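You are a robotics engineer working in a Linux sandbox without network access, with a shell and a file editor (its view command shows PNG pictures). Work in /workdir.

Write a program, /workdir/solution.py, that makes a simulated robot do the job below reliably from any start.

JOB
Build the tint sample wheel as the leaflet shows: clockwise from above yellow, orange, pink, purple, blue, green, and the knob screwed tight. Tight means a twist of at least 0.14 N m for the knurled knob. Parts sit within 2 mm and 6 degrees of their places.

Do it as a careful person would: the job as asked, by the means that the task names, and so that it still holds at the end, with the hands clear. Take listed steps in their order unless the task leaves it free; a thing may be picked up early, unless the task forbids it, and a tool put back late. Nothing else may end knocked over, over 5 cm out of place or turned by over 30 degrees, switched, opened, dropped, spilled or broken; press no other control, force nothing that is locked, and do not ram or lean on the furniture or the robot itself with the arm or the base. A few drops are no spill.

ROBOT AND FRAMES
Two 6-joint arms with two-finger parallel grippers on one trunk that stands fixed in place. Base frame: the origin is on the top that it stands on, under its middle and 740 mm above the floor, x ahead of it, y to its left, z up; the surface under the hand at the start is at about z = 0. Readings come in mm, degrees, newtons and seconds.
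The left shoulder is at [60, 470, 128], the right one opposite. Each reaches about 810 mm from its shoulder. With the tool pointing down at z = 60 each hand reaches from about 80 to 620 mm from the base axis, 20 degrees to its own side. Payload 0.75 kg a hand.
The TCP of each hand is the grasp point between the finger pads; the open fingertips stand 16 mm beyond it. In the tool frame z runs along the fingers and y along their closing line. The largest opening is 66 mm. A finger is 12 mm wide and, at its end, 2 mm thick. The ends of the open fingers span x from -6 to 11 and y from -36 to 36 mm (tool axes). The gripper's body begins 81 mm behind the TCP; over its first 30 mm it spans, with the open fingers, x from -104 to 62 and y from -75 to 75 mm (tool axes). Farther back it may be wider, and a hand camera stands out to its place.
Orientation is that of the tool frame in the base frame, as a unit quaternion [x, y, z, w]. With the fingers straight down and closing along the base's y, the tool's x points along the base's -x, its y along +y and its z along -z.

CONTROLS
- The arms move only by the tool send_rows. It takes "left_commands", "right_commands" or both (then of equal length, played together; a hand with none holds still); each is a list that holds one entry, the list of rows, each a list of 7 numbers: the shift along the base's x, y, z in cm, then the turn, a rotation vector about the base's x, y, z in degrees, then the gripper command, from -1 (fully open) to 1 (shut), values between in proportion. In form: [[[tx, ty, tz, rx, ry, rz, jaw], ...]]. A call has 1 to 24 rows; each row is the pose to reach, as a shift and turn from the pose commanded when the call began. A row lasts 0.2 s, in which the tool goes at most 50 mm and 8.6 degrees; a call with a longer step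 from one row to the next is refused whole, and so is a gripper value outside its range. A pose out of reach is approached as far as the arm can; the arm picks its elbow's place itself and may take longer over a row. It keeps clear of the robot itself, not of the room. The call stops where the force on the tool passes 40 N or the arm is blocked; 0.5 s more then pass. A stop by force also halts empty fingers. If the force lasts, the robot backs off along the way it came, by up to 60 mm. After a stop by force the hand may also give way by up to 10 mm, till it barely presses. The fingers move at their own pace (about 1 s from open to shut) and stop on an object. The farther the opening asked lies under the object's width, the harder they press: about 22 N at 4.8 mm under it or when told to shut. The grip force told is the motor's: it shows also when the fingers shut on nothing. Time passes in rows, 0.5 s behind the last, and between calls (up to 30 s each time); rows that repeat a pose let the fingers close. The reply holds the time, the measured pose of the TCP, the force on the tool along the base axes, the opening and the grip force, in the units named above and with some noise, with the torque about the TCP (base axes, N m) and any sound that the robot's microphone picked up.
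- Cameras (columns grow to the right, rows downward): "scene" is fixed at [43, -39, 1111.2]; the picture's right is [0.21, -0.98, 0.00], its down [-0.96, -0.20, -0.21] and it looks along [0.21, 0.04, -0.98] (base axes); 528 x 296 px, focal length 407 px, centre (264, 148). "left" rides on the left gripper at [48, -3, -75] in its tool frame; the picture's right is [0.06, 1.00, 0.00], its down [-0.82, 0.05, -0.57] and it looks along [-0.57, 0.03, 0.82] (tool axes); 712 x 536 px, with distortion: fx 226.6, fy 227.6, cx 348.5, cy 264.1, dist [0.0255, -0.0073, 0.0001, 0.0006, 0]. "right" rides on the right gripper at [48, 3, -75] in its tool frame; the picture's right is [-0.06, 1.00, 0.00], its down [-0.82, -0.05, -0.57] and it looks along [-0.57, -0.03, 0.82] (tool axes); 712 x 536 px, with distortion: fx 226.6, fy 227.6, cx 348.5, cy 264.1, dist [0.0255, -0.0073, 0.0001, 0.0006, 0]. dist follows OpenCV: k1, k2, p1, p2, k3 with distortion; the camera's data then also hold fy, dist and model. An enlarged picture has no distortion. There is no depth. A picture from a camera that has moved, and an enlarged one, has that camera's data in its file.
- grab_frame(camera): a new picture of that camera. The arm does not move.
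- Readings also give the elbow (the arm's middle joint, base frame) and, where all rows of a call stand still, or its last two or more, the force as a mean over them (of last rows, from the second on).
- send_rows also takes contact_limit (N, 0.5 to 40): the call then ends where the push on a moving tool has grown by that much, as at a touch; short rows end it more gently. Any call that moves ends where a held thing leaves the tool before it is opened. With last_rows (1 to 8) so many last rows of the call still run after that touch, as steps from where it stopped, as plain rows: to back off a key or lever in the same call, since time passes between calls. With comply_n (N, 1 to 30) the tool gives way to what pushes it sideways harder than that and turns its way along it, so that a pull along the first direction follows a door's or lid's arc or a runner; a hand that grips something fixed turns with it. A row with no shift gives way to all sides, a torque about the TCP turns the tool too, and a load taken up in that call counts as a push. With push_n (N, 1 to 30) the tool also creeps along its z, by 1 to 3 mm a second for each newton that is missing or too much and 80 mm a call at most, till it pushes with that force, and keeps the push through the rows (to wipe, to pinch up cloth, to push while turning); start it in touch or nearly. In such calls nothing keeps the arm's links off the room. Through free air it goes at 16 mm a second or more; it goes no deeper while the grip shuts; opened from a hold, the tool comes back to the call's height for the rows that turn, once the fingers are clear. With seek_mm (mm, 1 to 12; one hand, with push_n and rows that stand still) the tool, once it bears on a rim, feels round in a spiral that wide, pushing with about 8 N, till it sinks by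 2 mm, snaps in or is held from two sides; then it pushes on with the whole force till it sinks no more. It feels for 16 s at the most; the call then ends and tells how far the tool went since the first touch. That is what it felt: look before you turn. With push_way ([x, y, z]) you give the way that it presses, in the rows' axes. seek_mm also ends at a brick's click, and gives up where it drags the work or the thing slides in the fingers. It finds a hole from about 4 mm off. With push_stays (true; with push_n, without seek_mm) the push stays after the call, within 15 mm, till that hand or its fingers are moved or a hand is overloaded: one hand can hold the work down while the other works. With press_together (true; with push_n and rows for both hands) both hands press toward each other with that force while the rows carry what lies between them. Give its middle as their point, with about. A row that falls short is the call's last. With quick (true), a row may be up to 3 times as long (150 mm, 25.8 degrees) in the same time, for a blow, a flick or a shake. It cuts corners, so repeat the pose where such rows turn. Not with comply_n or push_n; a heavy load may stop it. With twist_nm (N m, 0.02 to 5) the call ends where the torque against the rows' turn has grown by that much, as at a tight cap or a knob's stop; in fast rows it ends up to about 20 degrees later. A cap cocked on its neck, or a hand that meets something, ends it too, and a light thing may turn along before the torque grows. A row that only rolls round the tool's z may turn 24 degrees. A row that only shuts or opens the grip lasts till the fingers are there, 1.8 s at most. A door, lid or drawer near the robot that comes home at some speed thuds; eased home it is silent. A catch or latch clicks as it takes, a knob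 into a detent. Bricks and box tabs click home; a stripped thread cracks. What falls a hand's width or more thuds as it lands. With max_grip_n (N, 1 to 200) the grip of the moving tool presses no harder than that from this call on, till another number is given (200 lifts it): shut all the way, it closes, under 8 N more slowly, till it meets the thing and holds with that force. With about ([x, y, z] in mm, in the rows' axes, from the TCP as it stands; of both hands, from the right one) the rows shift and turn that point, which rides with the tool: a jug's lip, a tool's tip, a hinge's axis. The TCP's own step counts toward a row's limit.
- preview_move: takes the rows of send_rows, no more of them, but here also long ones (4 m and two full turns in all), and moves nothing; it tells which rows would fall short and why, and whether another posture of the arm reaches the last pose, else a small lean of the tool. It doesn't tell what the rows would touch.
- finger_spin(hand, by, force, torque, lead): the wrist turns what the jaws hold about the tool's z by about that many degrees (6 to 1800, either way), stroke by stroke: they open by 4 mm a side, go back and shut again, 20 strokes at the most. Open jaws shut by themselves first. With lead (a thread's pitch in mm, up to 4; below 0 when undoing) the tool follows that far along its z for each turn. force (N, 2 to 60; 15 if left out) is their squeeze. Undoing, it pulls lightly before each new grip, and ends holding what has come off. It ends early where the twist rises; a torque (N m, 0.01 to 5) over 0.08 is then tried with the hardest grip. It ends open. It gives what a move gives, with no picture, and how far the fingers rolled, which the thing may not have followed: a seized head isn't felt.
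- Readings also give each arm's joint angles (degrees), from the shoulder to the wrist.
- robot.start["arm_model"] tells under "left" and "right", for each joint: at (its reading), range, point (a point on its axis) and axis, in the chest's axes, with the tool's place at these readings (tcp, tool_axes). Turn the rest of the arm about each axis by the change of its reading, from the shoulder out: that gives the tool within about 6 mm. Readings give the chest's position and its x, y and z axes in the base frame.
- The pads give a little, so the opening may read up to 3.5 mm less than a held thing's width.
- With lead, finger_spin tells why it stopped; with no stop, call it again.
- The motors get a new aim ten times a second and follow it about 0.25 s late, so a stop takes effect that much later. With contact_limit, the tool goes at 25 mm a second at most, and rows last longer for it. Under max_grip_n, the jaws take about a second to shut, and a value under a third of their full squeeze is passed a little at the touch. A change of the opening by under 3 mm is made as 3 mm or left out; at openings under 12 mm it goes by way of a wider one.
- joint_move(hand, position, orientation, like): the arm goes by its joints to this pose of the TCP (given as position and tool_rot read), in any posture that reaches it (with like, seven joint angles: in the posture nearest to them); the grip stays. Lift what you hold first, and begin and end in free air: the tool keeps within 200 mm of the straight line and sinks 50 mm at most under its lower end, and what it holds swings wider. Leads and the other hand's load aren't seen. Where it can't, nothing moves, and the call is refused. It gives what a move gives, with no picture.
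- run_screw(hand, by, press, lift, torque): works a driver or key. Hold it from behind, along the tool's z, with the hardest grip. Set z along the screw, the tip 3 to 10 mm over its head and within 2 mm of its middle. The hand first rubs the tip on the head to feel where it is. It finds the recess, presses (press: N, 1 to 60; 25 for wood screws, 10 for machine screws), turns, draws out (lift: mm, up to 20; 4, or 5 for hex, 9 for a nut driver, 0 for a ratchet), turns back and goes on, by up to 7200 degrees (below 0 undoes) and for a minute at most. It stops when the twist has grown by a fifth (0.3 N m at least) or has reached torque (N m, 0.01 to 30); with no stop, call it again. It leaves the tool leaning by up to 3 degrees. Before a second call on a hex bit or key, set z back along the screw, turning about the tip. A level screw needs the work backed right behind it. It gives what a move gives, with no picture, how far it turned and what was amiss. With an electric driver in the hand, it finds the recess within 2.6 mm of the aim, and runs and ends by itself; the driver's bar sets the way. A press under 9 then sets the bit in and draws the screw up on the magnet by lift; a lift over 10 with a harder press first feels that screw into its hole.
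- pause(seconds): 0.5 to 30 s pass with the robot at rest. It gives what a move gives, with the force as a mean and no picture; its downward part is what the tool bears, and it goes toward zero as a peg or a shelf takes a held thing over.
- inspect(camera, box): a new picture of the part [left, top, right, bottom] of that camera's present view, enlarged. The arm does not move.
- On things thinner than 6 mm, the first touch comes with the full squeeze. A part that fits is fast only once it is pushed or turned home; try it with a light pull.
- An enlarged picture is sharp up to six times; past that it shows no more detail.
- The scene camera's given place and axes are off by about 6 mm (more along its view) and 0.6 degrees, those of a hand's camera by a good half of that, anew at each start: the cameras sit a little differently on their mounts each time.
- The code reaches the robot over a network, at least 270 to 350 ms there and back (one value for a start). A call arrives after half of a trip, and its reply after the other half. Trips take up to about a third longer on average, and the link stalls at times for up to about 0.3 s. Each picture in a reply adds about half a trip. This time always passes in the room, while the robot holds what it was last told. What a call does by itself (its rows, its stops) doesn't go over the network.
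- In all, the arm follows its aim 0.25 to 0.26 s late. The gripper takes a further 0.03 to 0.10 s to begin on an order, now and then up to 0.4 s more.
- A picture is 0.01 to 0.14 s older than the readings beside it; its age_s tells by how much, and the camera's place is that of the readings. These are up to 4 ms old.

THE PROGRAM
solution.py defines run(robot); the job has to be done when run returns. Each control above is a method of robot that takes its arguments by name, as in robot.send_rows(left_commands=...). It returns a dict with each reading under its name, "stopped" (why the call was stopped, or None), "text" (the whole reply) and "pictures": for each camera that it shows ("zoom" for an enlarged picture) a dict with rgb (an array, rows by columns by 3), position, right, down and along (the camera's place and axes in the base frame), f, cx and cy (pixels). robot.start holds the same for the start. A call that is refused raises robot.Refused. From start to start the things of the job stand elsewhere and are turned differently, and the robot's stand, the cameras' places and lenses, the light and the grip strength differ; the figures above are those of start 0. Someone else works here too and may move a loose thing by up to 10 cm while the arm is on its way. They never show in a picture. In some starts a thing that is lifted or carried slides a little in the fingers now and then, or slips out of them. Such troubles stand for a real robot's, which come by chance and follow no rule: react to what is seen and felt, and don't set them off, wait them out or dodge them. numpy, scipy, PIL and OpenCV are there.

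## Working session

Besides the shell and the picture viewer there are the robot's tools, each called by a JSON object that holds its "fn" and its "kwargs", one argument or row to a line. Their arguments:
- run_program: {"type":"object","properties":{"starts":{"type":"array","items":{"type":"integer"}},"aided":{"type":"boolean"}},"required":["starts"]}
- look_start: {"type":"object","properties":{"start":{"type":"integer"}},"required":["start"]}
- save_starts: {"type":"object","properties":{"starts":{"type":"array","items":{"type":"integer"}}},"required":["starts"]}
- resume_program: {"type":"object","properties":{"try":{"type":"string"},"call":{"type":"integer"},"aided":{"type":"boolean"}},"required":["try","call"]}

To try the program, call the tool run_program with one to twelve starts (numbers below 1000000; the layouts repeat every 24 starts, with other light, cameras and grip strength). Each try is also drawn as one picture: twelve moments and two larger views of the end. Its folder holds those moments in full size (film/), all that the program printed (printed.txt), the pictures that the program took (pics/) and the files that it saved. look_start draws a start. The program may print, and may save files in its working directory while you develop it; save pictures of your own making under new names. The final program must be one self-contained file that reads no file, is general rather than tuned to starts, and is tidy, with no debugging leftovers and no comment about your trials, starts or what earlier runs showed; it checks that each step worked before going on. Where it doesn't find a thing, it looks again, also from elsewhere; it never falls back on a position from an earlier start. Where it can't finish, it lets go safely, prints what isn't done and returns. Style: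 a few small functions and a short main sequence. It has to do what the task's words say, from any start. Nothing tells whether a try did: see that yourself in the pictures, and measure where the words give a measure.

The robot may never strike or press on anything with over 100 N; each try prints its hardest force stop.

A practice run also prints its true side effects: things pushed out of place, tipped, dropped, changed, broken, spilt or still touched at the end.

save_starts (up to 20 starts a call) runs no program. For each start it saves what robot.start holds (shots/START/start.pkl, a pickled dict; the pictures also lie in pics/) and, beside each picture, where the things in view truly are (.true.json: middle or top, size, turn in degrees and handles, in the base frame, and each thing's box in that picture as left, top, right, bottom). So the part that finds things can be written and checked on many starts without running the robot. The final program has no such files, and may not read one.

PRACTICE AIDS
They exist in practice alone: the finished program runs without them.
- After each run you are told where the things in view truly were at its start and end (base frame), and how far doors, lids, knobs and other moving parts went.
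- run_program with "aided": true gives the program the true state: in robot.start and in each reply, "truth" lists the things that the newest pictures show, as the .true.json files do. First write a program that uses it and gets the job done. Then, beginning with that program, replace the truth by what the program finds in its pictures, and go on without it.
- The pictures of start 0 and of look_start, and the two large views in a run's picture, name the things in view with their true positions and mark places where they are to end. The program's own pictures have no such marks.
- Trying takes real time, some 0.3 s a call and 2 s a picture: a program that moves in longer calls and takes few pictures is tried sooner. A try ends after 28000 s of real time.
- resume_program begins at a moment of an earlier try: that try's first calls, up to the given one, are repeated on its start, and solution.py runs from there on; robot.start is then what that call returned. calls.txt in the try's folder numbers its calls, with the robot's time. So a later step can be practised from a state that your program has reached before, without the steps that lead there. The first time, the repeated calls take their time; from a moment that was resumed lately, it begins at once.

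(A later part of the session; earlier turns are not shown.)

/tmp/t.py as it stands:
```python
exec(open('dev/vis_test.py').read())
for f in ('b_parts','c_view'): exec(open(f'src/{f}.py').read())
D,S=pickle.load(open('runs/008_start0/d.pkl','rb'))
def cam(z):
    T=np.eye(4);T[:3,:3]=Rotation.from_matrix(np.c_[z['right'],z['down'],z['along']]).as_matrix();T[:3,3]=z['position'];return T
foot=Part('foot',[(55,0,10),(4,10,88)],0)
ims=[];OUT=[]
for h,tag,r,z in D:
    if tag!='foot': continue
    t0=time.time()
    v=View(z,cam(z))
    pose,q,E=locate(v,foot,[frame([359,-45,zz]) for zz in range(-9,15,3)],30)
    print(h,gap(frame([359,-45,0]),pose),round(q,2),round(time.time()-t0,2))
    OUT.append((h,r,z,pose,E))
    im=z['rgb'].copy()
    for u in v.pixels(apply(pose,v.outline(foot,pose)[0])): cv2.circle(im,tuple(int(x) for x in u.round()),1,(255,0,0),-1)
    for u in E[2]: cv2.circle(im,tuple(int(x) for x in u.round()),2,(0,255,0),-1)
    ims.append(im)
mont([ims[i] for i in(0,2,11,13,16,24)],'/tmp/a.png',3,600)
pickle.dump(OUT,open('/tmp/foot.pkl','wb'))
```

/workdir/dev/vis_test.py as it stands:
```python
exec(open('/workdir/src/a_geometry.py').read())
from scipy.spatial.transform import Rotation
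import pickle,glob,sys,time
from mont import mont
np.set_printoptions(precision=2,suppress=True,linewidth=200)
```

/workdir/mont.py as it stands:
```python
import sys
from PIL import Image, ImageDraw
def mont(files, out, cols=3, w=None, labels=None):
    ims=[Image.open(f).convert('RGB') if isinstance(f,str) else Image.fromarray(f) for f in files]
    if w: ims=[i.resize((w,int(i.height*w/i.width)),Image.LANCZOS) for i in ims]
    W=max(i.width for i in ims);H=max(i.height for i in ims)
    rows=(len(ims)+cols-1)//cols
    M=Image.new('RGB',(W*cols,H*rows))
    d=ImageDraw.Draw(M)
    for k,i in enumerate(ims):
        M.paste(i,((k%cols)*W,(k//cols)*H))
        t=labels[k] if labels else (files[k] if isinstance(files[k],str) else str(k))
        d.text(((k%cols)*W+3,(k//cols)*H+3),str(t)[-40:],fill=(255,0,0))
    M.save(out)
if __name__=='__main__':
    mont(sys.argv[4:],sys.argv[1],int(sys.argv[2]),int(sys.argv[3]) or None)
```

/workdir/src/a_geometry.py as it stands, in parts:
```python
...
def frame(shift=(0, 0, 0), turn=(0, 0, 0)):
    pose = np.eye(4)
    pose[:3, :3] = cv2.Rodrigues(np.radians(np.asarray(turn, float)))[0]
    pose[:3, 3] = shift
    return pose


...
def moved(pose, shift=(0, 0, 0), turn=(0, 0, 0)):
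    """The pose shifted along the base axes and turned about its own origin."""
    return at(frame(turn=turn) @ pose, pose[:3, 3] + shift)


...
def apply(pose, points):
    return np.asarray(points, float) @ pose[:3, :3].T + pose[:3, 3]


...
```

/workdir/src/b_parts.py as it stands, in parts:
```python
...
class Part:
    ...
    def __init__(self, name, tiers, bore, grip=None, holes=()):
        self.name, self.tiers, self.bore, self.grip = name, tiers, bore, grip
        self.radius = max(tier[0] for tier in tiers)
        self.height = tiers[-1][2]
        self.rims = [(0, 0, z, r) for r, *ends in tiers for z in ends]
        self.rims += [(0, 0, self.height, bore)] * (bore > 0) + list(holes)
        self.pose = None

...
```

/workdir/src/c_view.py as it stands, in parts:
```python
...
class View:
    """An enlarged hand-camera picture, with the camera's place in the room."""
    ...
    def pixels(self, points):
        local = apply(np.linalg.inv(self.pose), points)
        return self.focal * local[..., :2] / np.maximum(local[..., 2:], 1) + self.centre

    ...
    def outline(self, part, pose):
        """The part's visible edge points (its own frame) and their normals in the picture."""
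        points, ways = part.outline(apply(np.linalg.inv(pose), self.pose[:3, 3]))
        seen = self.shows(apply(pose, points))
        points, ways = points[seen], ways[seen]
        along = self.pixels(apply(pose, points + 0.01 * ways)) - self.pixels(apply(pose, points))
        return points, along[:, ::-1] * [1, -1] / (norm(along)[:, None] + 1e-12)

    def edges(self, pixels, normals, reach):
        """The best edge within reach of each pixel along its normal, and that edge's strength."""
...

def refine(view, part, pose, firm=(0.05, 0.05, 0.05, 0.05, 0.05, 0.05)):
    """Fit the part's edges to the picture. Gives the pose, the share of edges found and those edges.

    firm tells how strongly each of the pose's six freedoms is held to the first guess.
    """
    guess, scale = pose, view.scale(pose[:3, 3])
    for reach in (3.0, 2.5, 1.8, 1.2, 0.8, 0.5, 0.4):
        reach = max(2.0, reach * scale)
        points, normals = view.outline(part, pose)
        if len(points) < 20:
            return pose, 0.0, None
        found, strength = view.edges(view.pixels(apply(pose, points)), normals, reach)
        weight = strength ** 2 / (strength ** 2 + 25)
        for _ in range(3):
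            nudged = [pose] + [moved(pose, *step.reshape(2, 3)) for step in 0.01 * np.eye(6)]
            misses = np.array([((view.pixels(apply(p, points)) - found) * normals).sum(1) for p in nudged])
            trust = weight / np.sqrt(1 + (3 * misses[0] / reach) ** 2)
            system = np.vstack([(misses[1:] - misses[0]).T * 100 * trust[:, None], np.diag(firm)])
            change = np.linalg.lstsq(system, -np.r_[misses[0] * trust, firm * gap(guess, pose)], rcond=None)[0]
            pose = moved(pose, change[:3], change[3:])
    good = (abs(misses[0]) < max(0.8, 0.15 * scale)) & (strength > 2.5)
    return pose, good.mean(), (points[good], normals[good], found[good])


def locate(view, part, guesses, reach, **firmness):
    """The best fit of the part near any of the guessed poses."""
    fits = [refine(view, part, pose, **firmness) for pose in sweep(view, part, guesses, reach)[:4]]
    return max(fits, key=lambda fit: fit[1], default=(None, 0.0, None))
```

```bash
cd /workdir; python3 - <<'EOF'
s=open('src/c_view.py').read()
a=s.index("def refine");b=s.index("def locate")
s=s[:a]+'''def refine(view, part, pose, firm=0.05):
    """Fit the part's edges to the picture. Gives the pose, the share of edges found and those edges.

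    firm tells how strongly the pose's freedoms (three shifts, three turns) keep to the first guess.
    """
    guess, scale = pose, view.scale(pose[:3, 3])
    firm = np.ones(6) * firm + [0, 0, 0, 0, 0, 0 if part.holes else 1000]
    for reach in (3.0, 2.5, 1.8, 1.2, 0.8, 0.5, 0.4):
        reach = max(2.0, reach * scale)
        points, normals = view.outline(part, pose)
        if len(points) < 20:
            return pose, 0.0, None
        found, strength = view.edges(view.pixels(apply(pose, points)), normals, reach)
        weight = strength ** 2 / (strength ** 2 + 25)
        for _ in range(3):
            nudged = [pose] + [pose @ frame(*step.reshape(2, 3)) for step in 0.01 * np.eye(6)]
            misses = np.array([((view.pixels(apply(p, points)) - found) * normals).sum(1) for p in nudged])
            trust = weight / np.sqrt(1 + (3 * misses[0] / reach) ** 2)
            system = np.vstack([(misses[1:] - misses[0]).T * 100 * trust[:, None], np.diag(firm)])
            strayed = gap(np.eye(4), np.linalg.inv(guess) @ pose)
            change = np.linalg.lstsq(system, -np.r_[misses[0] * trust, firm * strayed], rcond=None)[0]
            pose = pose @ frame(change[:3], change[3:])
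    good = (abs(misses[0]) < max(0.8, 0.15 * scale)) & (strength > 2.5)
    return pose, good.mean(), (points[good], normals[good], found[good])


'''+s[b:]
open('src/c_view.py','w').write(s)
s=open('src/b_parts.py').read()
s=s.replace("self.name, self.tiers, self.bore, self.grip = name, tiers, bore, grip","self.name, self.tiers, self.bore, self.grip, self.holes = name, tiers, bore, grip, holes")
open('src/b_parts.py','w').write(s)
EOF
python3 /tmp/t.py | cut -c1-70 | paste - - ; python3 /tmp/t2.py
```

```text
left [ 4.24  2.    5.23  1.03 -2.23 -0.  ] 0.85 0.28	left [ 3.18  2.11  5.22  1.05 -2.25  0.  ] 0.85 0.26
left [ 3.83  1.68  5.48  1.02 -2.2  -0.  ] 0.86 0.3	left [ 3.78  2.63  3.45  1.2  -2.16 -0.  ] 0.85 0.27
left [ 4.1   1.72  6.99  0.88 -2.37 -0.  ] 0.87 0.29	left [ 2.49  1.74  6.46  1.01 -2.57  0.  ] 0.75 0.27
left [ 4.89  1.23  4.39  1.12 -2.01  0.  ] 0.8 0.29	left [ 6.6   3.05  5.23  1.06 -2.28  0.  ] 0.85 0.28
left [-0.27  1.02  4.6   0.86 -1.82 -0.  ] 0.85 0.29	left [ 3.46 -1.25  8.53  0.5  -2.5   0.  ] 0.85 0.27
left [ 4.05  5.05  1.76  1.59 -1.91 -0.  ] 0.84 0.28	left [-5.69 -1.81  5.08  0.1  -1.65 -0.  ] 0.61 0.32
left [ 4.1   2.07  5.06  1.04 -2.22  0.  ] 0.85 0.29	right [ 3.01 -8.83  5.97 -0.88 -0.78 -0.  ] 0.81 0.26
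right [ 1.56 -7.55  6.19 -0.91 -0.73  0.  ] 0.88 0.26	right [  5.29 -10.83   5.92  -1.23  -0.49   0.  ] 0.83 0.29
right [  0.46 -11.22   6.83  -1.08  -1.01  -0.  ] 0.77 0.27	right [ 3.67 -5.53  5.56 -0.72 -0.47 -0.  ] 0.79 0.27
right [ 5.68 -5.76  5.72 -0.68 -0.09  0.  ] 0.82 0.25	right [-1.13 -7.19  6.87 -1.51 -0.88 -0.  ] 0.87 0.26
right [ 3.4  -9.89  6.32 -1.04 -0.81  0.  ] 0.84 0.28	right [-0.92 -8.39  4.77 -0.4   0.55 -0.  ] 0.82 0.25
right [  1.4  -12.15   4.74  -1.95   0.34  -0.  ] 0.73 0.33	right [ 3.74 -5.76  7.14  0.01 -1.72  0.  ] 0.76 0.25
right [  2.84 -11.51   3.16   0.03   0.85   0.  ] 0.79 0.31	right [ 2.55 -9.11  6.11 -0.89 -0.78  0.  ] 0.84 0.26
left [-0.62 -0.78  0.33  2.68  0.19 -1.43] [-2.   -1.73  5.88 -0.1   0.3   0.07] [-2.04  0.11  0.53 -2.5  -3.56] geom [-0.11 -0.05  0.07  0.09]
[0.64 0.87 0.35 0.51 0.34 0.33 0.34 0.45 0.27 0.5  0.39 0.65 0.35]
[ 0.21 -0.29 -0.17  0.09  0.06][-0.2  -0.01  0.1   0.1   0.05][ 0.13 -0.28 -0.45  0.11  0.07][-0.06 -0.06 -0.24  0.11  0.02][ 0.12 -0.13 -0.1   0.12  0.05][ 0.19 -0.01 -0.4   0.04  0.09][-0.01 -0.18 -0.19 -0.08 -0.09][-0.02 -0.23 -0.21  0.07  0.05][ 0.02 -0.11 -0.07  0.17  0.1 ][ 0.23 -0.14 -0.22  0.1   0.17][ 0.14 -0.07 -0.1   0.1   0.01][ 0.29 -0.47 -0.04 -0.33 -0.13][ 0.13 -0.13 -0.41  0.11  0.08]
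right [ 0.01 -0.55 -0.07  0.6  -0.56 -5.17] [-3.35 -0.86  6.29 -0.31  0.21 -0.05] [-0.95 -0.22  0.41  1.96  1.41] geom [ 0.32  0.01  0.18 -0.51]
[0.31 0.44 0.78 0.42 0.5  0.39 0.39 0.31 0.59 0.29 0.43 0.38 0.44]
[ 0.02 -0.06  0.27  0.29 -0.23][ 0.07 -0.04  0.36  0.26 -0.18][-0.26 -0.13  0.42 -0.05  0.08][-0.02 -0.15  0.32  0.11 -0.37][ 0.05  0.02  0.37  0.4  -0.04][ 0.03 -0.15  0.21  0.18  0.21][-0.17 -0.01  0.52 -0.03 -0.39][ 0.03 -0.1   0.38  0.2  -0.17][-0.21 -0.13  0.62 -0.03  0.04][-0.06 -0.12  0.29  0.2  -0.09][-0.13 -0.18  0.33  0.15 -0.25][-0.11 -0.19  0.28  0.05 -0.08][-0.09  0.03  0.31  0.28 -0.23]
```

```bash
cd /workdir; cat >> /tmp/t2.py <<'EOF'
    z=[d for d in pickle.load(open('runs/008_start0/d.pkl','rb'))[0] if d[0]==hand and d[1]=='tips'][0][3]
    Mt=frame(o.x[6:9])@moved(M,turn=o.x[9:12])
    g=cv2.GaussianBlur(z['rgb'].max(2).astype('f4'),(0,0),.8)
    n,lab=cv2.connectedComponents((g<80).astype('u1'))
    for side,col in((-1,2),(1,709)):
        m=lab==lab[330,col];v,u=np.nonzero(m)
        for w in ((-side*.55,-1),(-side,.08)):
            i=np.argmax(u*w[0]+v*w[1]);ray=Mt[:3,:3]@[(u[i]+.5-z['cx'])/z['f'],(v[i]+.5-z['cy'])/z['f'],1]
            print(hand,side,u[i],v[i],[ (Mt[:3,3]+ray*(side*y-Mt[1,3])/ray[1]) for y in (33,)], Mt[:3,3]+ray*(16-Mt[2,3])/ray[2])
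EOF
python3 /tmp/t2.py | grep -v '^\['; python3 - <<'EOF'
import pickle,cv2,numpy as np
from mont import mont
D=pickle.load(open('runs/008_start0/d.pkl','rb'))[0]
f=lambda im:cv2.resize((255*(im/255.)**.5).astype('u1'),None,fx=4,fy=4,interpolation=cv2.INTER_CUBIC)
mont([f(D[0][3]['rgb'][200:340,0:140]),f(D[0][3]['rgb'][225:365,572:712]),f(D[14][3]['rgb'][190:330,572:712])],'/tmp/a.png',3)
EOF
```

```text
left [-0.62 -0.78  0.33  2.68  0.19 -1.43] [-2.   -1.73  5.88 -0.1   0.3   0.07] [-2.04  0.11  0.53 -2.5  -3.56] geom [-0.11 -0.05  0.07  0.09]
left -1 96 226 [array([  7.82, -33.  ,  13.95])] [  6.9 -33.7  16. ]
left -1 109 297 [array([ -2.4 , -33.  ,  14.88])] [ -3.03 -33.38  16.  ]
left 1 627 255 [array([ 6.76, 33.  , 16.05])] [ 6.79 32.98 16.  ]
left 1 334 535 [array([-1222.19,    33.  ,  1119.01])] [-46.05  -1.86  16.  ]
right [ 0.01 -0.55 -0.07  0.6  -0.56 -5.17] [-3.35 -0.86  6.29 -0.31  0.21 -0.05] [-0.95 -0.22  0.41  1.96  1.41] geom [ 0.32  0.01  0.18 -0.51]
right -1 79 243 [array([  9.28, -33.  ,  14.7 ])] [  8.72 -33.55  16.  ]
right -1 99 314 [array([ -0.52, -33.  ,  14.47])] [ -1.36 -33.65  16.  ]
right 1 623 213 [array([ 8.54, 33.  , 16.05])] [ 8.56 32.98 16.  ]
right 1 610 288 [array([-1.84, 33.  , 16.4 ])] [-1.62 32.85 16.  ]
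```

View /tmp/a.png

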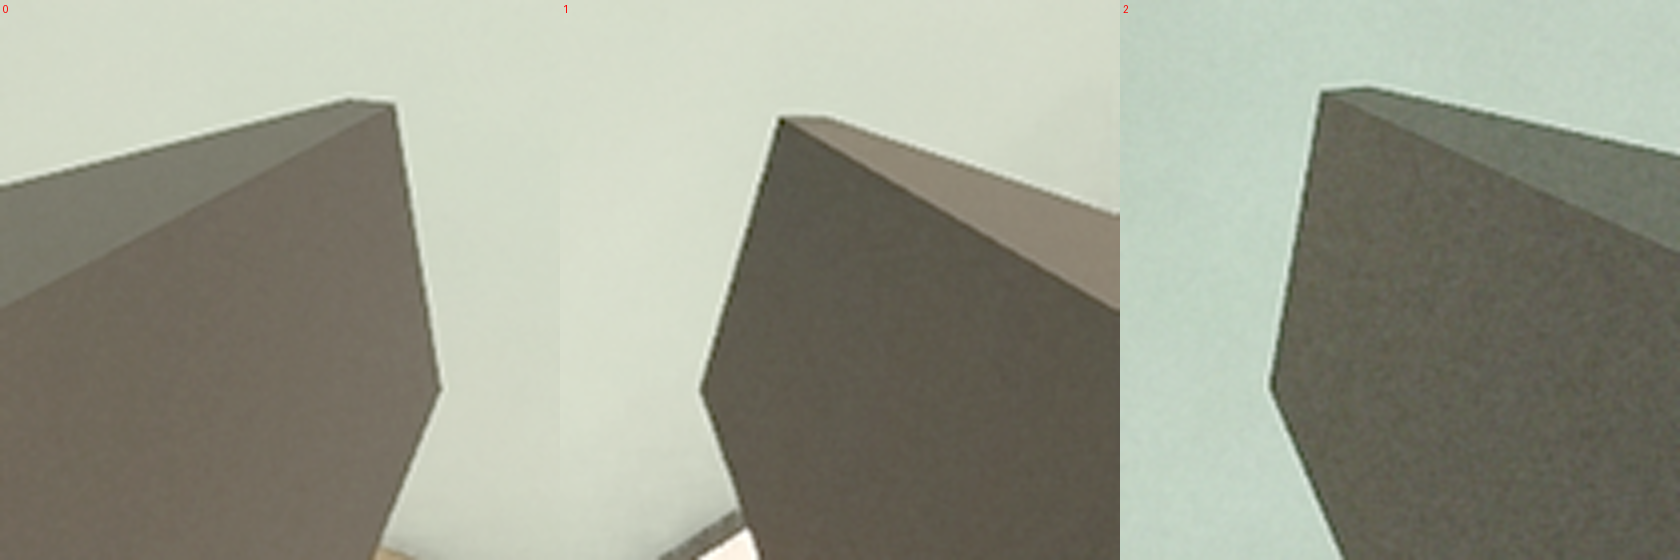

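```bash
cd /workdir; cat >> /tmp/t2.py <<'EOF'
    C={'left':[(98.5,226),(110,297),(626.5,254.5),(607,322)],'right':[(792.5-712,242.5),(812-712,313),(622.5,213),(609.5,286.5)]}[hand]
    W=np.array([(8,-33.2,15.5),(-2,-33.2,15.5),(8,33.2,15.5),(-2,33.2,15.5)])
    v=View(z,Mt)
    def rr(x):
        v.pose=moved(Mt,x);return (v.pixels(W)-C).ravel()
    oo=least_squares(rr,np.zeros(3));rr(oo.x);print('FIT',oo.x,oo.fun)
    def ray(u): return v.pose[:3,:3]@np.r_[(np.array(u)-v.centre)/v.focal,1]
    e=v.pose[:3,3]
    def ony(u,y): r=ray(u);return e+r*(y-e[1])/r[1]
    if hand=='left':
        pts={'lowL':((94,340),-1),'upL':((0,277),-1),'lowR':((614,365),1),'upR':((712,303),1)};top={'L':[(88,225),(0,247)],'R':[(637,254),(712,279)]}
    else:
        pts={'lowR':((620,330),1),'upR':((712,253),1)};top={'R':[(634,211.5),(712,228.5)]}
    for n_,(u,sd) in pts.items(): print('LINE',n_,ony(u,sd*33.2))
    for sd,us in top.items():
        up=ony(pts['up'+sd][0],33.2*(1 if sd=='R' else -1));nn=np.cross(up-[8,up[1],15.5],[0,1,0])
        for u in us: r=ray(u);print('TOP',sd,e+r*(nn@([8,0,15.5]-e))/(nn@r))
    for sd,col in((-1,0),(1,711)):
        for row in (400,480):
            dark=np.nonzero(g[row,:150] <60)[0] if sd<0 else 562+np.nonzero(g[row,562:]<60)[0]
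            if len(dark): print('LOW',ony((dark.max() if sd<0 else dark.min(),row),sd*33.2))
EOF
python3 /tmp/t2.py | grep -E 'FIT|LINE|TOP|LOW'
```

```text
FIT [ 1.18  0.19 -0.7 ] [ 0.54  0.11 -0.56  0.29  0.31 -0.4  -0.34 -0.  ]
LINE lowL [ -3.65 -33.2    7.51]
LINE upL [ 15.13 -33.2  -12.21]
LINE lowR [-4.97 33.2   9.51]
LINE upR [13.33 33.2  -6.84]
TOP L [  7.9  -34.67  15.87]
TOP L [ 11.93 -38.63   0.23]
TOP R [ 7.9  34.68 15.92]
TOP R [10.8  38.45  3.77]
LOW [ -4.05 -33.2   -4.45]
LOW [ -5.15 -33.2  -16.25]
LOW [-4.55 33.2   1.27]
LOW [ -7.01  33.2  -10.21]
FIT [-0.59  0.31 -0.69] [-0.43  0.83  0.54  0.58 -0.66 -0.75  0.63 -0.63]
LINE lowR [-5.16 33.2   9.76]
LINE upR [13.8  33.2  -8.22]
TOP R [ 7.99 34.67 15.54]
TOP R [11.13 38.16  2.71]
LOW [ -4.36 -33.2   -0.4 ]
LOW [ -6.42 -33.2  -11.68]
LOW [-5.51 33.2  -4.44]
LOW [ -7.43  33.2  -15.13]
```

```bash
cd /workdir && ls -la . src dev runs && cat src/a_geometry.py src/b_parts.py src/c_view.py
```

```text
.:
total 44
drwxr-xr-x  8 agent agent 4096 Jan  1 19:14 .
drwxr-xr-x 22 root  root  4096 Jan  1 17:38 ..
drwxr-xr-x  2 agent agent 4096 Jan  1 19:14 dev
-rw-r--r--  1 agent agent  784 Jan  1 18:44 mont.py
drwxr-xr-x  2 agent agent 4096 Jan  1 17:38 pics
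drwxr-xr-x 11 agent agent 4096 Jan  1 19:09 runs
drwxr-xr-x 14 agent agent 4096 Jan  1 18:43 shots
-rw-r--r--  1 agent agent 4783 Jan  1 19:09 solution.py
drwxr-xr-x  2 agent agent 4096 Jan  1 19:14 src
drwxr-xr-x  3 agent agent 4096 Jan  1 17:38 start0

dev:
total 40
drwxr-xr-x 2 agent agent 4096 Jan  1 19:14 .
drwxr-xr-x 8 agent agent 4096 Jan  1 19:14 ..
-rw-r--r-- 1 agent agent 2570 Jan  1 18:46 base0.py
-rw-r--r-- 1 agent agent  777 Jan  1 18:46 e1.py
-rw-r--r-- 1 agent agent 1906 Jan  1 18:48 e2.py
-rw-r--r-- 1 agent agent  967 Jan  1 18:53 e3.py
-rw-r--r-- 1 agent agent 2213 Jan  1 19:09 e4.py
-rw-r--r-- 1 agent agent 1444 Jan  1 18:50 fit0.py
-rw-r--r-- 1 agent agent  204 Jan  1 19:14 vis_test.py
-rw-r--r-- 1 agent agent 2211 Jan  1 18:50 wheelposes.py

runs:
total 44
drwxr-xr-x 11 agent agent 4096 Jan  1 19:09 .
drwxr-xr-x  8 agent agent 4096 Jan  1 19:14 ..
drwxr-xr-x  4 agent agent 4096 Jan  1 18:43 002_start0
drwxr-xr-x  4 agent agent 4096 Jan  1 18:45 003_start0
drwxr-xr-x  4 agent agent 4096 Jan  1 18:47 004_start0
drwxr-xr-x  4 agent agent 4096 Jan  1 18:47 004_start11
drwxr-xr-x  4 agent agent 4096 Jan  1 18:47 004_start2
drwxr-xr-x  4 agent agent 4096 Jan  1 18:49 005_start0
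drwxr-xr-x  4 agent agent 4096 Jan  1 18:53 006_start0
drwxr-xr-x  4 agent agent 4096 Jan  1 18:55 007_start0
drwxr-xr-x  4 agent agent 4096 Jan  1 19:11 008_start0

src:
total 24
drwxr-xr-x 2 agent agent 4096 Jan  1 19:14 .
drwxr-xr-x 8 agent agent 4096 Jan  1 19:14 ..
-rw-r--r-- 1 agent agent 1727 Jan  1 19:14 a_geometry.py
-rw-r--r-- 1 agent agent 2364 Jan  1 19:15 b_parts.py
-rw-r--r-- 1 agent agent 5751 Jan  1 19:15 c_view.py
import cv2
import numpy as np
from scipy.optimize import least_squares

UP = np.array([0.0, 0.0, 1.0])


class Trouble(Exception):
    """A step did not work out."""


# ---------------------------------------------------------------- geometry
# A pose is a 4 x 4 matrix; lengths are in mm and angles in degrees.

def frame(shift=(0, 0, 0), turn=(0, 0, 0)):
    pose = np.eye(4)
    pose[:3, :3] = cv2.Rodrigues(np.radians(np.asarray(turn, float)))[0]
    pose[:3, 3] = shift
    return pose


def gap(start, end):
    """Shift and turn from one pose to another, along the base axes."""
    turn = cv2.Rodrigues(end[:3, :3] @ start[:3, :3].T)[0].ravel()
    return np.r_[end[:3, 3] - start[:3, 3], np.degrees(turn)]


def moved(pose, shift=(0, 0, 0), turn=(0, 0, 0)):
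    """The pose shifted along the base axes and turned about its own origin."""
    return at(frame(turn=turn) @ pose, pose[:3, 3] + shift)


def at(pose, point):
    pose = pose.copy()
    pose[:3, 3] = point
    return pose


def apply(pose, points):
    return np.asarray(points, float) @ pose[:3, :3].T + pose[:3, 3]


def norm(vectors):
    return np.linalg.norm(vectors, axis=-1)


def angle(a, b):
    return np.degrees(np.arctan2(norm(np.cross(a, b)), np.dot(a, b)))


def swing(a, b):
    """The shortest turn that takes direction a to direction b."""
    axis = np.cross(a, b)
    return axis / max(norm(axis), 1e-9) * angle(a, b)


def compass(degrees):
    rad = np.radians(degrees)
    return np.stack([np.cos(rad), np.sin(rad), 0 * rad], -1)


def pointing(point, yaw, lean=0):
    """Fingers down at a point, the camera looking towards yaw, the fingers leaning that way."""
    return frame(point, (0, 0, yaw)) @ frame(turn=(0, 180 - lean, 0))


# ---------------------------------------------------------------- the parts

class Part:
    """A round part: a stack of cylinders (radius, from, to) along z, its underside at z = 0."""

    def __init__(self, name, tiers, bore, grip=None, holes=()):
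        self.name, self.tiers, self.bore, self.grip, self.holes = name, tiers, bore, grip, holes
        self.radius = max(tier[0] for tier in tiers)
        self.height = tiers[-1][2]
        self.rims = [(0, 0, z, r) for r, *ends in tiers for z in ends]
        self.rims += [(0, 0, self.height, bore)] * (bore > 0) + list(holes)
        self.pose = None

    def covers(self, eye, points):
        """Which points the part hides from the eye; all in the part's frame."""
        ray = eye - points
        rise = np.where(abs(ray[:, 2]) < 1e-6, 1e-6, ray[:, 2])
        nearest = -(points[:, :2] * ray[:, :2]).sum(1) / ((ray[:, :2] ** 2).sum(1) + 1e-9)
        hidden = np.zeros(len(points), bool)
        for radius, low, high in self.tiers:
            ends = (np.array([[low + 0.03], [high - 0.03]]) - points[:, 2]) / rise
            enter, leave = np.maximum(ends.min(0), 0), np.minimum(ends.max(0), 1)
            closest = points + ray * np.clip(nearest, enter, leave)[:, None]
            hidden |= (enter < leave) & (norm(closest[:, :2]) < radius - 0.03)
        return hidden

    def outline(self, eye):
        """Points on the edges seen from the eye, and the edges' directions there."""
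        points, ways = [], []
        for *centre, radius in self.rims:
            around = np.linspace(0, 360, int(12 + 2.5 * radius), endpoint=False)
            points.append(centre + radius * compass(around))
            ways.append(compass(around + 90))
        bearing = np.degrees(np.arctan2(eye[1], eye[0]))
        for radius, low, high in self.tiers:
            if norm(eye[:2]) > 2 * radius:
                spread = np.degrees(np.arccos(radius / norm(eye[:2])))
                heights = np.arange(low + 2, high - 1, 2.5 * norm(eye) / norm(eye[:2]))
                for side in (-spread, spread):
                    points.append(radius * compass(bearing + side) + heights[:, None] * UP)
                    ways.append(np.tile(UP, (len(heights), 1)))
        points, ways = np.vstack(points), np.vstack(ways)
        seen = ~self.covers(eye, points)
        return points[seen], ways[seen]


# ---------------------------------------------------------------- pictures

class View:
    """An enlarged hand-camera picture, with the camera's place in the room."""

    def __init__(self, picture, pose, screen=None):
        self.rgb, self.pose, self.screen = picture["rgb"], pose, screen
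        self.focal = picture["f"]
        self.centre = np.array([picture["cx"], picture["cy"]]) - 0.5
        self.size = np.array(self.rgb.shape[1::-1])
        self.tone = cv2.GaussianBlur(np.sqrt(self.rgb.astype(np.float32) * 255 + 2000), (0, 0), 1.0)

    def pixels(self, points):
        local = apply(np.linalg.inv(self.pose), points)
        return self.focal * local[..., :2] / np.maximum(local[..., 2:], 1) + self.centre

    def scale(self, point):
        """Pixels to the millimetre at a point."""
        return self.focal / norm(point - self.pose[:3, 3])

    def shows(self, points):
        pixels = self.pixels(points)
        inside = ((pixels > 3) & (pixels < self.size - 4)).all(-1)
        return inside & ~self.screen(points) if self.screen else inside

    def outline(self, part, pose):
        """The part's visible edge points (its own frame) and their normals in the picture."""
        points, ways = part.outline(apply(np.linalg.inv(pose), self.pose[:3, 3]))
        seen = self.shows(apply(pose, points))
        points, ways = points[seen], ways[seen]
        along = self.pixels(apply(pose, points + 0.01 * ways)) - self.pixels(apply(pose, points))
        return points, along[:, ::-1] * [1, -1] / (norm(along)[:, None] + 1e-12)

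    def edges(self, pixels, normals, reach):
        """The best edge within reach of each pixel along its normal, and that edge's strength."""
        steps = np.arange(-np.ceil(reach) - 2, np.ceil(reach) + 2.1, 0.5)
        tones = sample(self.tone, pixels[:, None] + normals[:, None] * steps[:, None])
        slope = norm(tones[:, 2:] - tones[:, :-2])
        before, here, after = slope[:, :-2], slope[:, 1:-1], slope[:, 2:]
        merit = here ** 0.7 * ((here >= before) & (here > after)) * np.exp(-(steps[2:-2] / reach) ** 2)
        rows, best = np.arange(len(pixels)), merit.argmax(1)
        a, b, c = before[rows, best], here[rows, best], after[rows, best]
        offset = steps[2:-2][best] + np.clip(0.25 * (a - c) / np.minimum(a - 2 * b + c, -1e-6), -0.5, 0.5)
        return pixels + normals * offset[:, None], b * (merit[rows, best] > 0)


def sample(image, pixels):
    pixels = pixels.astype(np.float32)
    return cv2.remap(image, pixels[..., 0], pixels[..., 1], cv2.INTER_LINEAR, borderMode=cv2.BORDER_REPLICATE)


def edge_field(view, shrink):
    """Directions of the sharp edges as doubled-angle vectors, in a shrunken picture."""
    dx, dy = (cv2.Sobel(view.tone, cv2.CV_32F, *way) / 8 for way in ((1, 0), (0, 1)))
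    field = np.dstack([(dx * dx - dy * dy).sum(2), (2 * dx * dy).sum(2)])
    field /= (dx * dx + dy * dy).sum(2)[..., None] + 16
    field = cv2.resize(field, None, fx=shrink, fy=shrink, interpolation=cv2.INTER_AREA)
    return cv2.GaussianBlur(field, (0, 0), 1.0)


def sweep(view, part, guesses, reach):
    """Slide each guessed pose sideways within reach; give the best matches, best first."""
    step = max(1.0, reach / 14)
    shrink = min(1.0, 1.2 / step / view.scale(guesses[0][:3, 3]))
    field = edge_field(view, shrink)
    grid = np.mgrid[-reach:reach + 0.1:step, -reach:reach + 0.1:step, 0:1].reshape(3, -1).T
    matches = []
    for guess in guesses:
        points, normals = view.outline(part, guess)
        if len(points) > 20:
            pixels = view.pixels(apply(guess, points) + grid[:, None])
            doubled = np.c_[normals[:, 0] ** 2 - normals[:, 1] ** 2, 2 * normals.prod(1)]
            score = (sample(field, (pixels + 0.5) * shrink - 0.5) * doubled).sum(2).mean(1)
            matches.append((score.max(), moved(guess, grid[score.argmax()])))
    return [pose for _, pose in sorted(matches, key=lambda match: -match[0])]


def refine(view, part, pose, firm=0.05):
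    """Fit the part's edges to the picture. Gives the pose, the share of edges found and those edges.

    firm tells how strongly the pose's freedoms (three shifts, three turns) keep to the first guess.
    """
    guess, scale = pose, view.scale(pose[:3, 3])
    firm = np.ones(6) * firm + [0, 0, 0, 0, 0, 0 if part.holes else 1000]
    for reach in (3.0, 2.5, 1.8, 1.2, 0.8, 0.5, 0.4):
        reach = max(2.0, reach * scale)
        points, normals = view.outline(part, pose)
        if len(points) < 20:
            return pose, 0.0, None
        found, strength = view.edges(view.pixels(apply(pose, points)), normals, reach)
        weight = strength ** 2 / (strength ** 2 + 25)
        for _ in range(3):
            nudged = [pose] + [pose @ frame(*step.reshape(2, 3)) for step in 0.01 * np.eye(6)]
            misses = np.array([((view.pixels(apply(p, points)) - found) * normals).sum(1) for p in nudged])
            trust = weight / np.sqrt(1 + (3 * misses[0] / reach) ** 2)
            system = np.vstack([(misses[1:] - misses[0]).T * 100 * trust[:, None], np.diag(firm)])
            strayed = gap(np.eye(4), np.linalg.inv(guess) @ pose)
            change = np.linalg.lstsq(system, -np.r_[misses[0] * trust, firm * strayed], rcond=None)[0]
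            pose = pose @ frame(change[:3], change[3:])
    good = (abs(misses[0]) < max(0.8, 0.15 * scale)) & (strength > 2.5)
    return pose, good.mean(), (points[good], normals[good], found[good])


def locate(view, part, guesses, reach, **firmness):
    """The best fit of the part near any of the guessed poses."""
    fits = [refine(view, part, pose, **firmness) for pose in sweep(view, part, guesses, reach)[:4]]
    return max(fits, key=lambda fit: fit[1], default=(None, 0.0, None))
```

```bash
cd /workdir && cat dev/base0.py && cat dev/e4.py && cat /tmp/t2.py
```

```text
import time, pickle, numpy as np, cv2
from scipy.spatial.transform import Rotation as Rot
JO=[0,1,3,4,5,6]
def rotv(v): return Rot.from_rotvec(v,degrees=True).as_matrix()
def logr(R): return Rot.from_matrix(R).as_rotvec(degrees=True)
def down(yaw=0,pitch=0,roll=0):
    return rotv([0,0,yaw])@rotv([0,pitch,0])@rotv([roll,0,0])@np.diag([-1.,1,-1])
class Kin:
    def __init__(s,st,hand):
        m=st['arm_model'][hand]
        s.q0=np.array(m['at'])[JO]; s.pt=np.array(m['point'])[JO]+[0,0,128]; s.ax=np.array(m['axis'])[JO]
        s.ax/=np.linalg.norm(s.ax,axis=1)[:,None]
        s.p0=np.array(m['tcp'])+[0,0,128]; s.R0=Rot.from_matrix(np.array(m['tool_axes']).T).as_matrix()
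        s.rng=np.array(m['range'])[JO]
    def fk(s,q,jac=False):
        R=np.eye(3);t=np.zeros(3);A=[];P=[]
        for a,p,d in zip(s.ax,s.pt,np.array(q)-s.q0):
            A.append(R@a);P.append(R@p+t)
            Q=rotv(a*d); t=t+R@(p-Q@p); R=R@Q
        p=R@s.p0+t
        if not jac: return p,R@s.R0
        A=np.array(A);P=np.array(P)
        return p,R@s.R0,np.vstack([np.cross(A,p-P).T*np.pi/180,A.T])
    def ik(s,p,R,q):
        q=np.array(q,float)
        for i in range(50):
            pp,RR,J=s.fk(q,True)
            e=np.r_[p-pp,logr(R@RR.T)]
            if np.abs(e).max()<1e-3: break
            d=np.linalg.solve(J.T@J+1e-3*np.eye(6),J.T@e); q+=d*min(1,20/np.abs(d).max())
        return q
class Arm:
    def __init__(s,robot,hand):
        s.robot=robot;s.hand=hand;s.kin=Kin(robot.start,hand);s.take(robot.start)
        s.cp,s.cR=s.p.copy(),s.R.copy();s.jaw=-1
    def take(s,r):
        s.r=r;h=s.hand
        s.p=np.array(r[h+'_position']);s.R=Rot.from_quat(r[h+'_tool_rot']).as_matrix()
        s.q=np.array(r[h+'_joint angles'])[JO];s.f=np.array(r[h+'_force']);s.m=np.array(r[h+'_moment']);s.w=r[h+'_width']
    def send(s,poses,**kw):
        rows=[[*((p-s.cp)/10),*logr(R@s.cR.T),s.jaw] for p,R in poses]
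        r=s.robot.send_rows(**{s.hand+'_commands':[[[float(x) for x in w] for w in rows]]},**kw)
        s.take(r); s.cp,s.cR=np.array(poses[-1][0],float),poses[-1][1]
        return r
    def line(s,p,R=None,step=30,turn=8,hold=0,**kw):
        p=np.array(p,float);R=s.cR if R is None else R
        v=logr(R@s.cR.T)
        n=int(max(1,np.ceil(np.linalg.norm(p-s.cp)/step),np.ceil(np.linalg.norm(v)/turn)))
        P=[(s.cp+(p-s.cp)*k/n,rotv(v*k/n)@s.cR) for k in range(1,n+1)]+[(p,R)]*hold
        for i in range(0,len(P),24): r=s.send(P[i:i+24],**kw)
        return r
def slim(r):
    return {k:v for k,v in r.items() if k not in('text','arm_model')}
def proj(pic,P):
    P=np.atleast_2d(P)-pic['position']
    x,y,z=P@pic['right'],P@pic['down'],P@pic['along']
    return np.c_[pic['f']*x/z+pic['cx'],pic.get('fy',pic['f'])*y/z+pic['cy']]
def boxof(pic,P,m):
    u=proj(pic,P);H,W=pic['rgb'].shape[:2]
    return [int(max(0,u[:,0].min()-m)),int(max(0,u[:,1].min()-m)),int(min(W,u[:,0].max()+m)),int(min(H,u[:,1].max()+m))]
def run(robot):
    A={'left':Arm(robot,'left'),'right':Arm(robot,'right')}
    F=np.array([359,-45,0.]);D=[];S=[]
    a=A['left'];sc=robot.start['pictures']['scene']
    a.line([330,330,330],down())
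    for R in (down(-30,-85),down(-30,-85)@rotv([0,0,90])):
        a.line([450,180,400],R,hold=3)
        z=robot.inspect(camera='scene',box=boxof(sc,[a.p+a.R@[x,y,zz] for x in(-120,80) for y in(-70,70) for zz in(20,-200)],5))['pictures']['zoom']
        S.append((slim(a.r),z))
    a.line([330,400,300],down())
    ring=np.array([F+[55*np.cos(t),55*np.sin(t),z] for t in np.arange(12)*np.pi/6 for z in(0,12)]+[F+[0,0,90]])
    for h,sh in (('left',470),('right',-470)):
        a=A[h];d=F[:2]-[60,sh];az=np.degrees(np.arctan2(d[1],d[0]));u=np.r_[d/np.linalg.norm(d),0];v=np.cross([0,0,1],u)
        b=-20 if h=='left' else 0
        a.line(F-150*u+[0,0,200],down(az,b),hold=2)
        D.append((h,'tips',slim(a.r),robot.inspect(camera=h,box=[240,180,460,280])['pictures']['zoom']))
        for du,dv,z,yaw,pit,rol in [(-30,0,130,0,0,0),(-10,0,120,0,0,0),(-70,0,130,0,0,0),(-20,40,130,0,0,0),(-20,-40,130,0,0,0),(-10,-30,130,60,0,0),(-10,30,130,-60,0,0),(-30,0,190,0,0,0),(-30,0,130,0,-15,0),(-30,0,130,0,0,15),(-30,0,130,0,0,-15),(-100,0,80,0,-20,0),(-30,0,130,0,0,0)]:
            a.line(F+du*u+dv*v+[0,0,z],down(az,b+pit,rol)@rotv([0,0,-yaw]),hold=2)
            g=robot.grab_frame(camera=h)['pictures'][h]
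            D.append((h,'foot',slim(a.r),robot.inspect(camera=h,box=boxof(g,ring,22))['pictures']['zoom']))
        a.line([300,sh*.8,250],down())
    a.jaw=1;a.line(F-70*u+[0,0,130],down(az),hold=5);a.line(F-85*u+[0,0,28],hold=3)
    for k in range(12):
        a.line(a.cp+u*5,hold=1);print(a.p,a.f)
    a.line(a.cp-u*50+[0,0,30]);a.line(a.cp+[0,0,120]);robot.grab_frame(camera='right')
    pickle.dump((D,S),open('d.pkl','wb'))
exec(open('dev/vis_test.py').read())
for f in ('b_parts','c_view'): exec(open(f'src/{f}.py').read())
O=pickle.load(open('/tmp/foot.pkl','rb'))
def cam(z):
    T=np.eye(4);T[:3,:3]=Rotation.from_matrix(np.c_[z['right'],z['down'],z['along']]).as_matrix();T[:3,3]=z['position'];return T
ns={};exec(open('dev/base0.py').read(),ns)
st=pickle.load(open('shots/0/start.pkl','rb'))
def TT(p,R):
    T=np.eye(4);T[:3,:3]=R;T[:3,3]=p;return T
for hand in ('left','right'):
    k=ns['Kin'](st,hand);D=[o for o in O if o[0]==hand]
    G=[np.linalg.inv(TT(r[h+'_position'],Rotation.from_quat(r[h+'_tool_rot']).as_matrix()))@cam(z) for h,r,z,_,_ in D]
    M=moved(G[0],*np.mean([gap(G[0],g) for g in G],0).reshape(2,3))
    Q=[]
    for h,r,z,_,_ in D:
        T=cam(z)@np.linalg.inv(M);Q.append(k.ik(T[:3,3],T[:3,:3],np.array(r[h+'_joint angles'])[ns['JO']]))
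    V=[View(z,cam(z)) for _,_,z,_,_ in D]
    P=[apply(d[3],d[4][0]*0) for d in D]
    def camera(q,x): 
        o=np.array([60,470 if hand=='left' else -470,0])
        return frame(o+[0,0,x[12]],[x[13],x[14],0])@frame(-o)@TT(*k.fk(q+x[:6]))@frame(x[6:9])@moved(M,turn=x[9:12])
    def res(x):
        out=[]
        for d,q,v in zip(D,Q,V):
            p,n,f=d[4];v.pose=camera(q,x)
            p=apply(frame(turn=[0,0,gap(frame(),d[3])[5]]),p)
            big=norm(p[:,:2])>20
            p[big,:2]*=(55+x[17])/55;p[~big,:2]*=(4+x[18])/4
            p[abs(p[:,2]-10)<.01,2]+=x[19];p[abs(p[:,2]-88)<.01,2]+=x[20]
            out.append(((v.pixels(p+[359+x[15],-45+x[16],0])-f)*n).sum(1))
        return out
    sig=np.r_[[2]*6,[4]*3,[.5]*3,3,.6,.6,20,20,1,1,2,2]
    o=least_squares(lambda x:np.r_[np.concatenate(res(x)),x/sig*2],np.zeros(21),loss='soft_l1')
    print(hand,o.x[:6],o.x[6:12],o.x[12:17],'geom',o.x[17:]);print(np.array([np.sqrt(np.mean(r**2)) for r in res(o.x)]))
    for d,q,v in zip(D,Q,V):
        g=gap(frame([359+o.x[15],-45+o.x[16],0]),camera(q,o.x)@np.linalg.inv(cam(d[2]))@d[3]);print(g[:5],end='')
    print()
    z=[d for d in pickle.load(open('runs/008_start0/d.pkl','rb'))[0] if d[0]==hand and d[1]=='tips'][0][3]
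    Mt=frame(o.x[6:9])@moved(M,turn=o.x[9:12])
    g=cv2.GaussianBlur(z['rgb'].max(2).astype('f4'),(0,0),.8)
    n,lab=cv2.connectedComponents((g<80).astype('u1'))
    for side,col in((-1,2),(1,709)):
        m=lab==lab[330,col];v,u=np.nonzero(m)
        for w in ((-side*.55,-1),(-side,.08)):
            i=np.argmax(u*w[0]+v*w[1]);ray=Mt[:3,:3]@[(u[i]+.5-z['cx'])/z['f'],(v[i]+.5-z['cy'])/z['f'],1]
            print(hand,side,u[i],v[i],[ (Mt[:3,3]+ray*(side*y-Mt[1,3])/ray[1]) for y in (33,)], Mt[:3,3]+ray*(16-Mt[2,3])/ray[2])
    C={'left':[(98.5,226),(110,297),(626.5,254.5),(607,322)],'right':[(792.5-712,242.5),(812-712,313),(622.5,213),(609.5,286.5)]}[hand]
    W=np.array([(8,-33.2,15.5),(-2,-33.2,15.5),(8,33.2,15.5),(-2,33.2,15.5)])
    v=View(z,Mt)
    def rr(x):
        v.pose=moved(Mt,x);return (v.pixels(W)-C).ravel()
    oo=least_squares(rr,np.zeros(3));rr(oo.x);print('FIT',oo.x,oo.fun)
    def ray(u): return v.pose[:3,:3]@np.r_[(np.array(u)-v.centre)/v.focal,1]
    e=v.pose[:3,3]
    def ony(u,y): r=ray(u);return e+r*(y-e[1])/r[1]
    if hand=='left':
        pts={'lowL':((94,340),-1),'upL':((0,277),-1),'lowR':((614,365),1),'upR':((712,303),1)};top={'L':[(88,225),(0,247)],'R':[(637,254),(712,279)]}
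    else:
        pts={'lowR':((620,330),1),'upR':((712,253),1)};top={'R':[(634,211.5),(712,228.5)]}
    for n_,(u,sd) in pts.items(): print('LINE',n_,ony(u,sd*33.2))
    for sd,us in top.items():
        up=ony(pts['up'+sd][0],33.2*(1 if sd=='R' else -1));nn=np.cross(up-[8,up[1],15.5],[0,1,0])
        for u in us: r=ray(u);print('TOP',sd,e+r*(nn@([8,0,15.5]-e))/(nn@r))
    for sd,col in((-1,0),(1,711)):
        for row in (400,480):
            dark=np.nonzero(g[row,:150] <60)[0] if sd<0 else 562+np.nonzero(g[row,562:]<60)[0]
            if len(dark): print('LOW',ony((dark.max() if sd<0 else dark.min(),row),sd*33.2))
```

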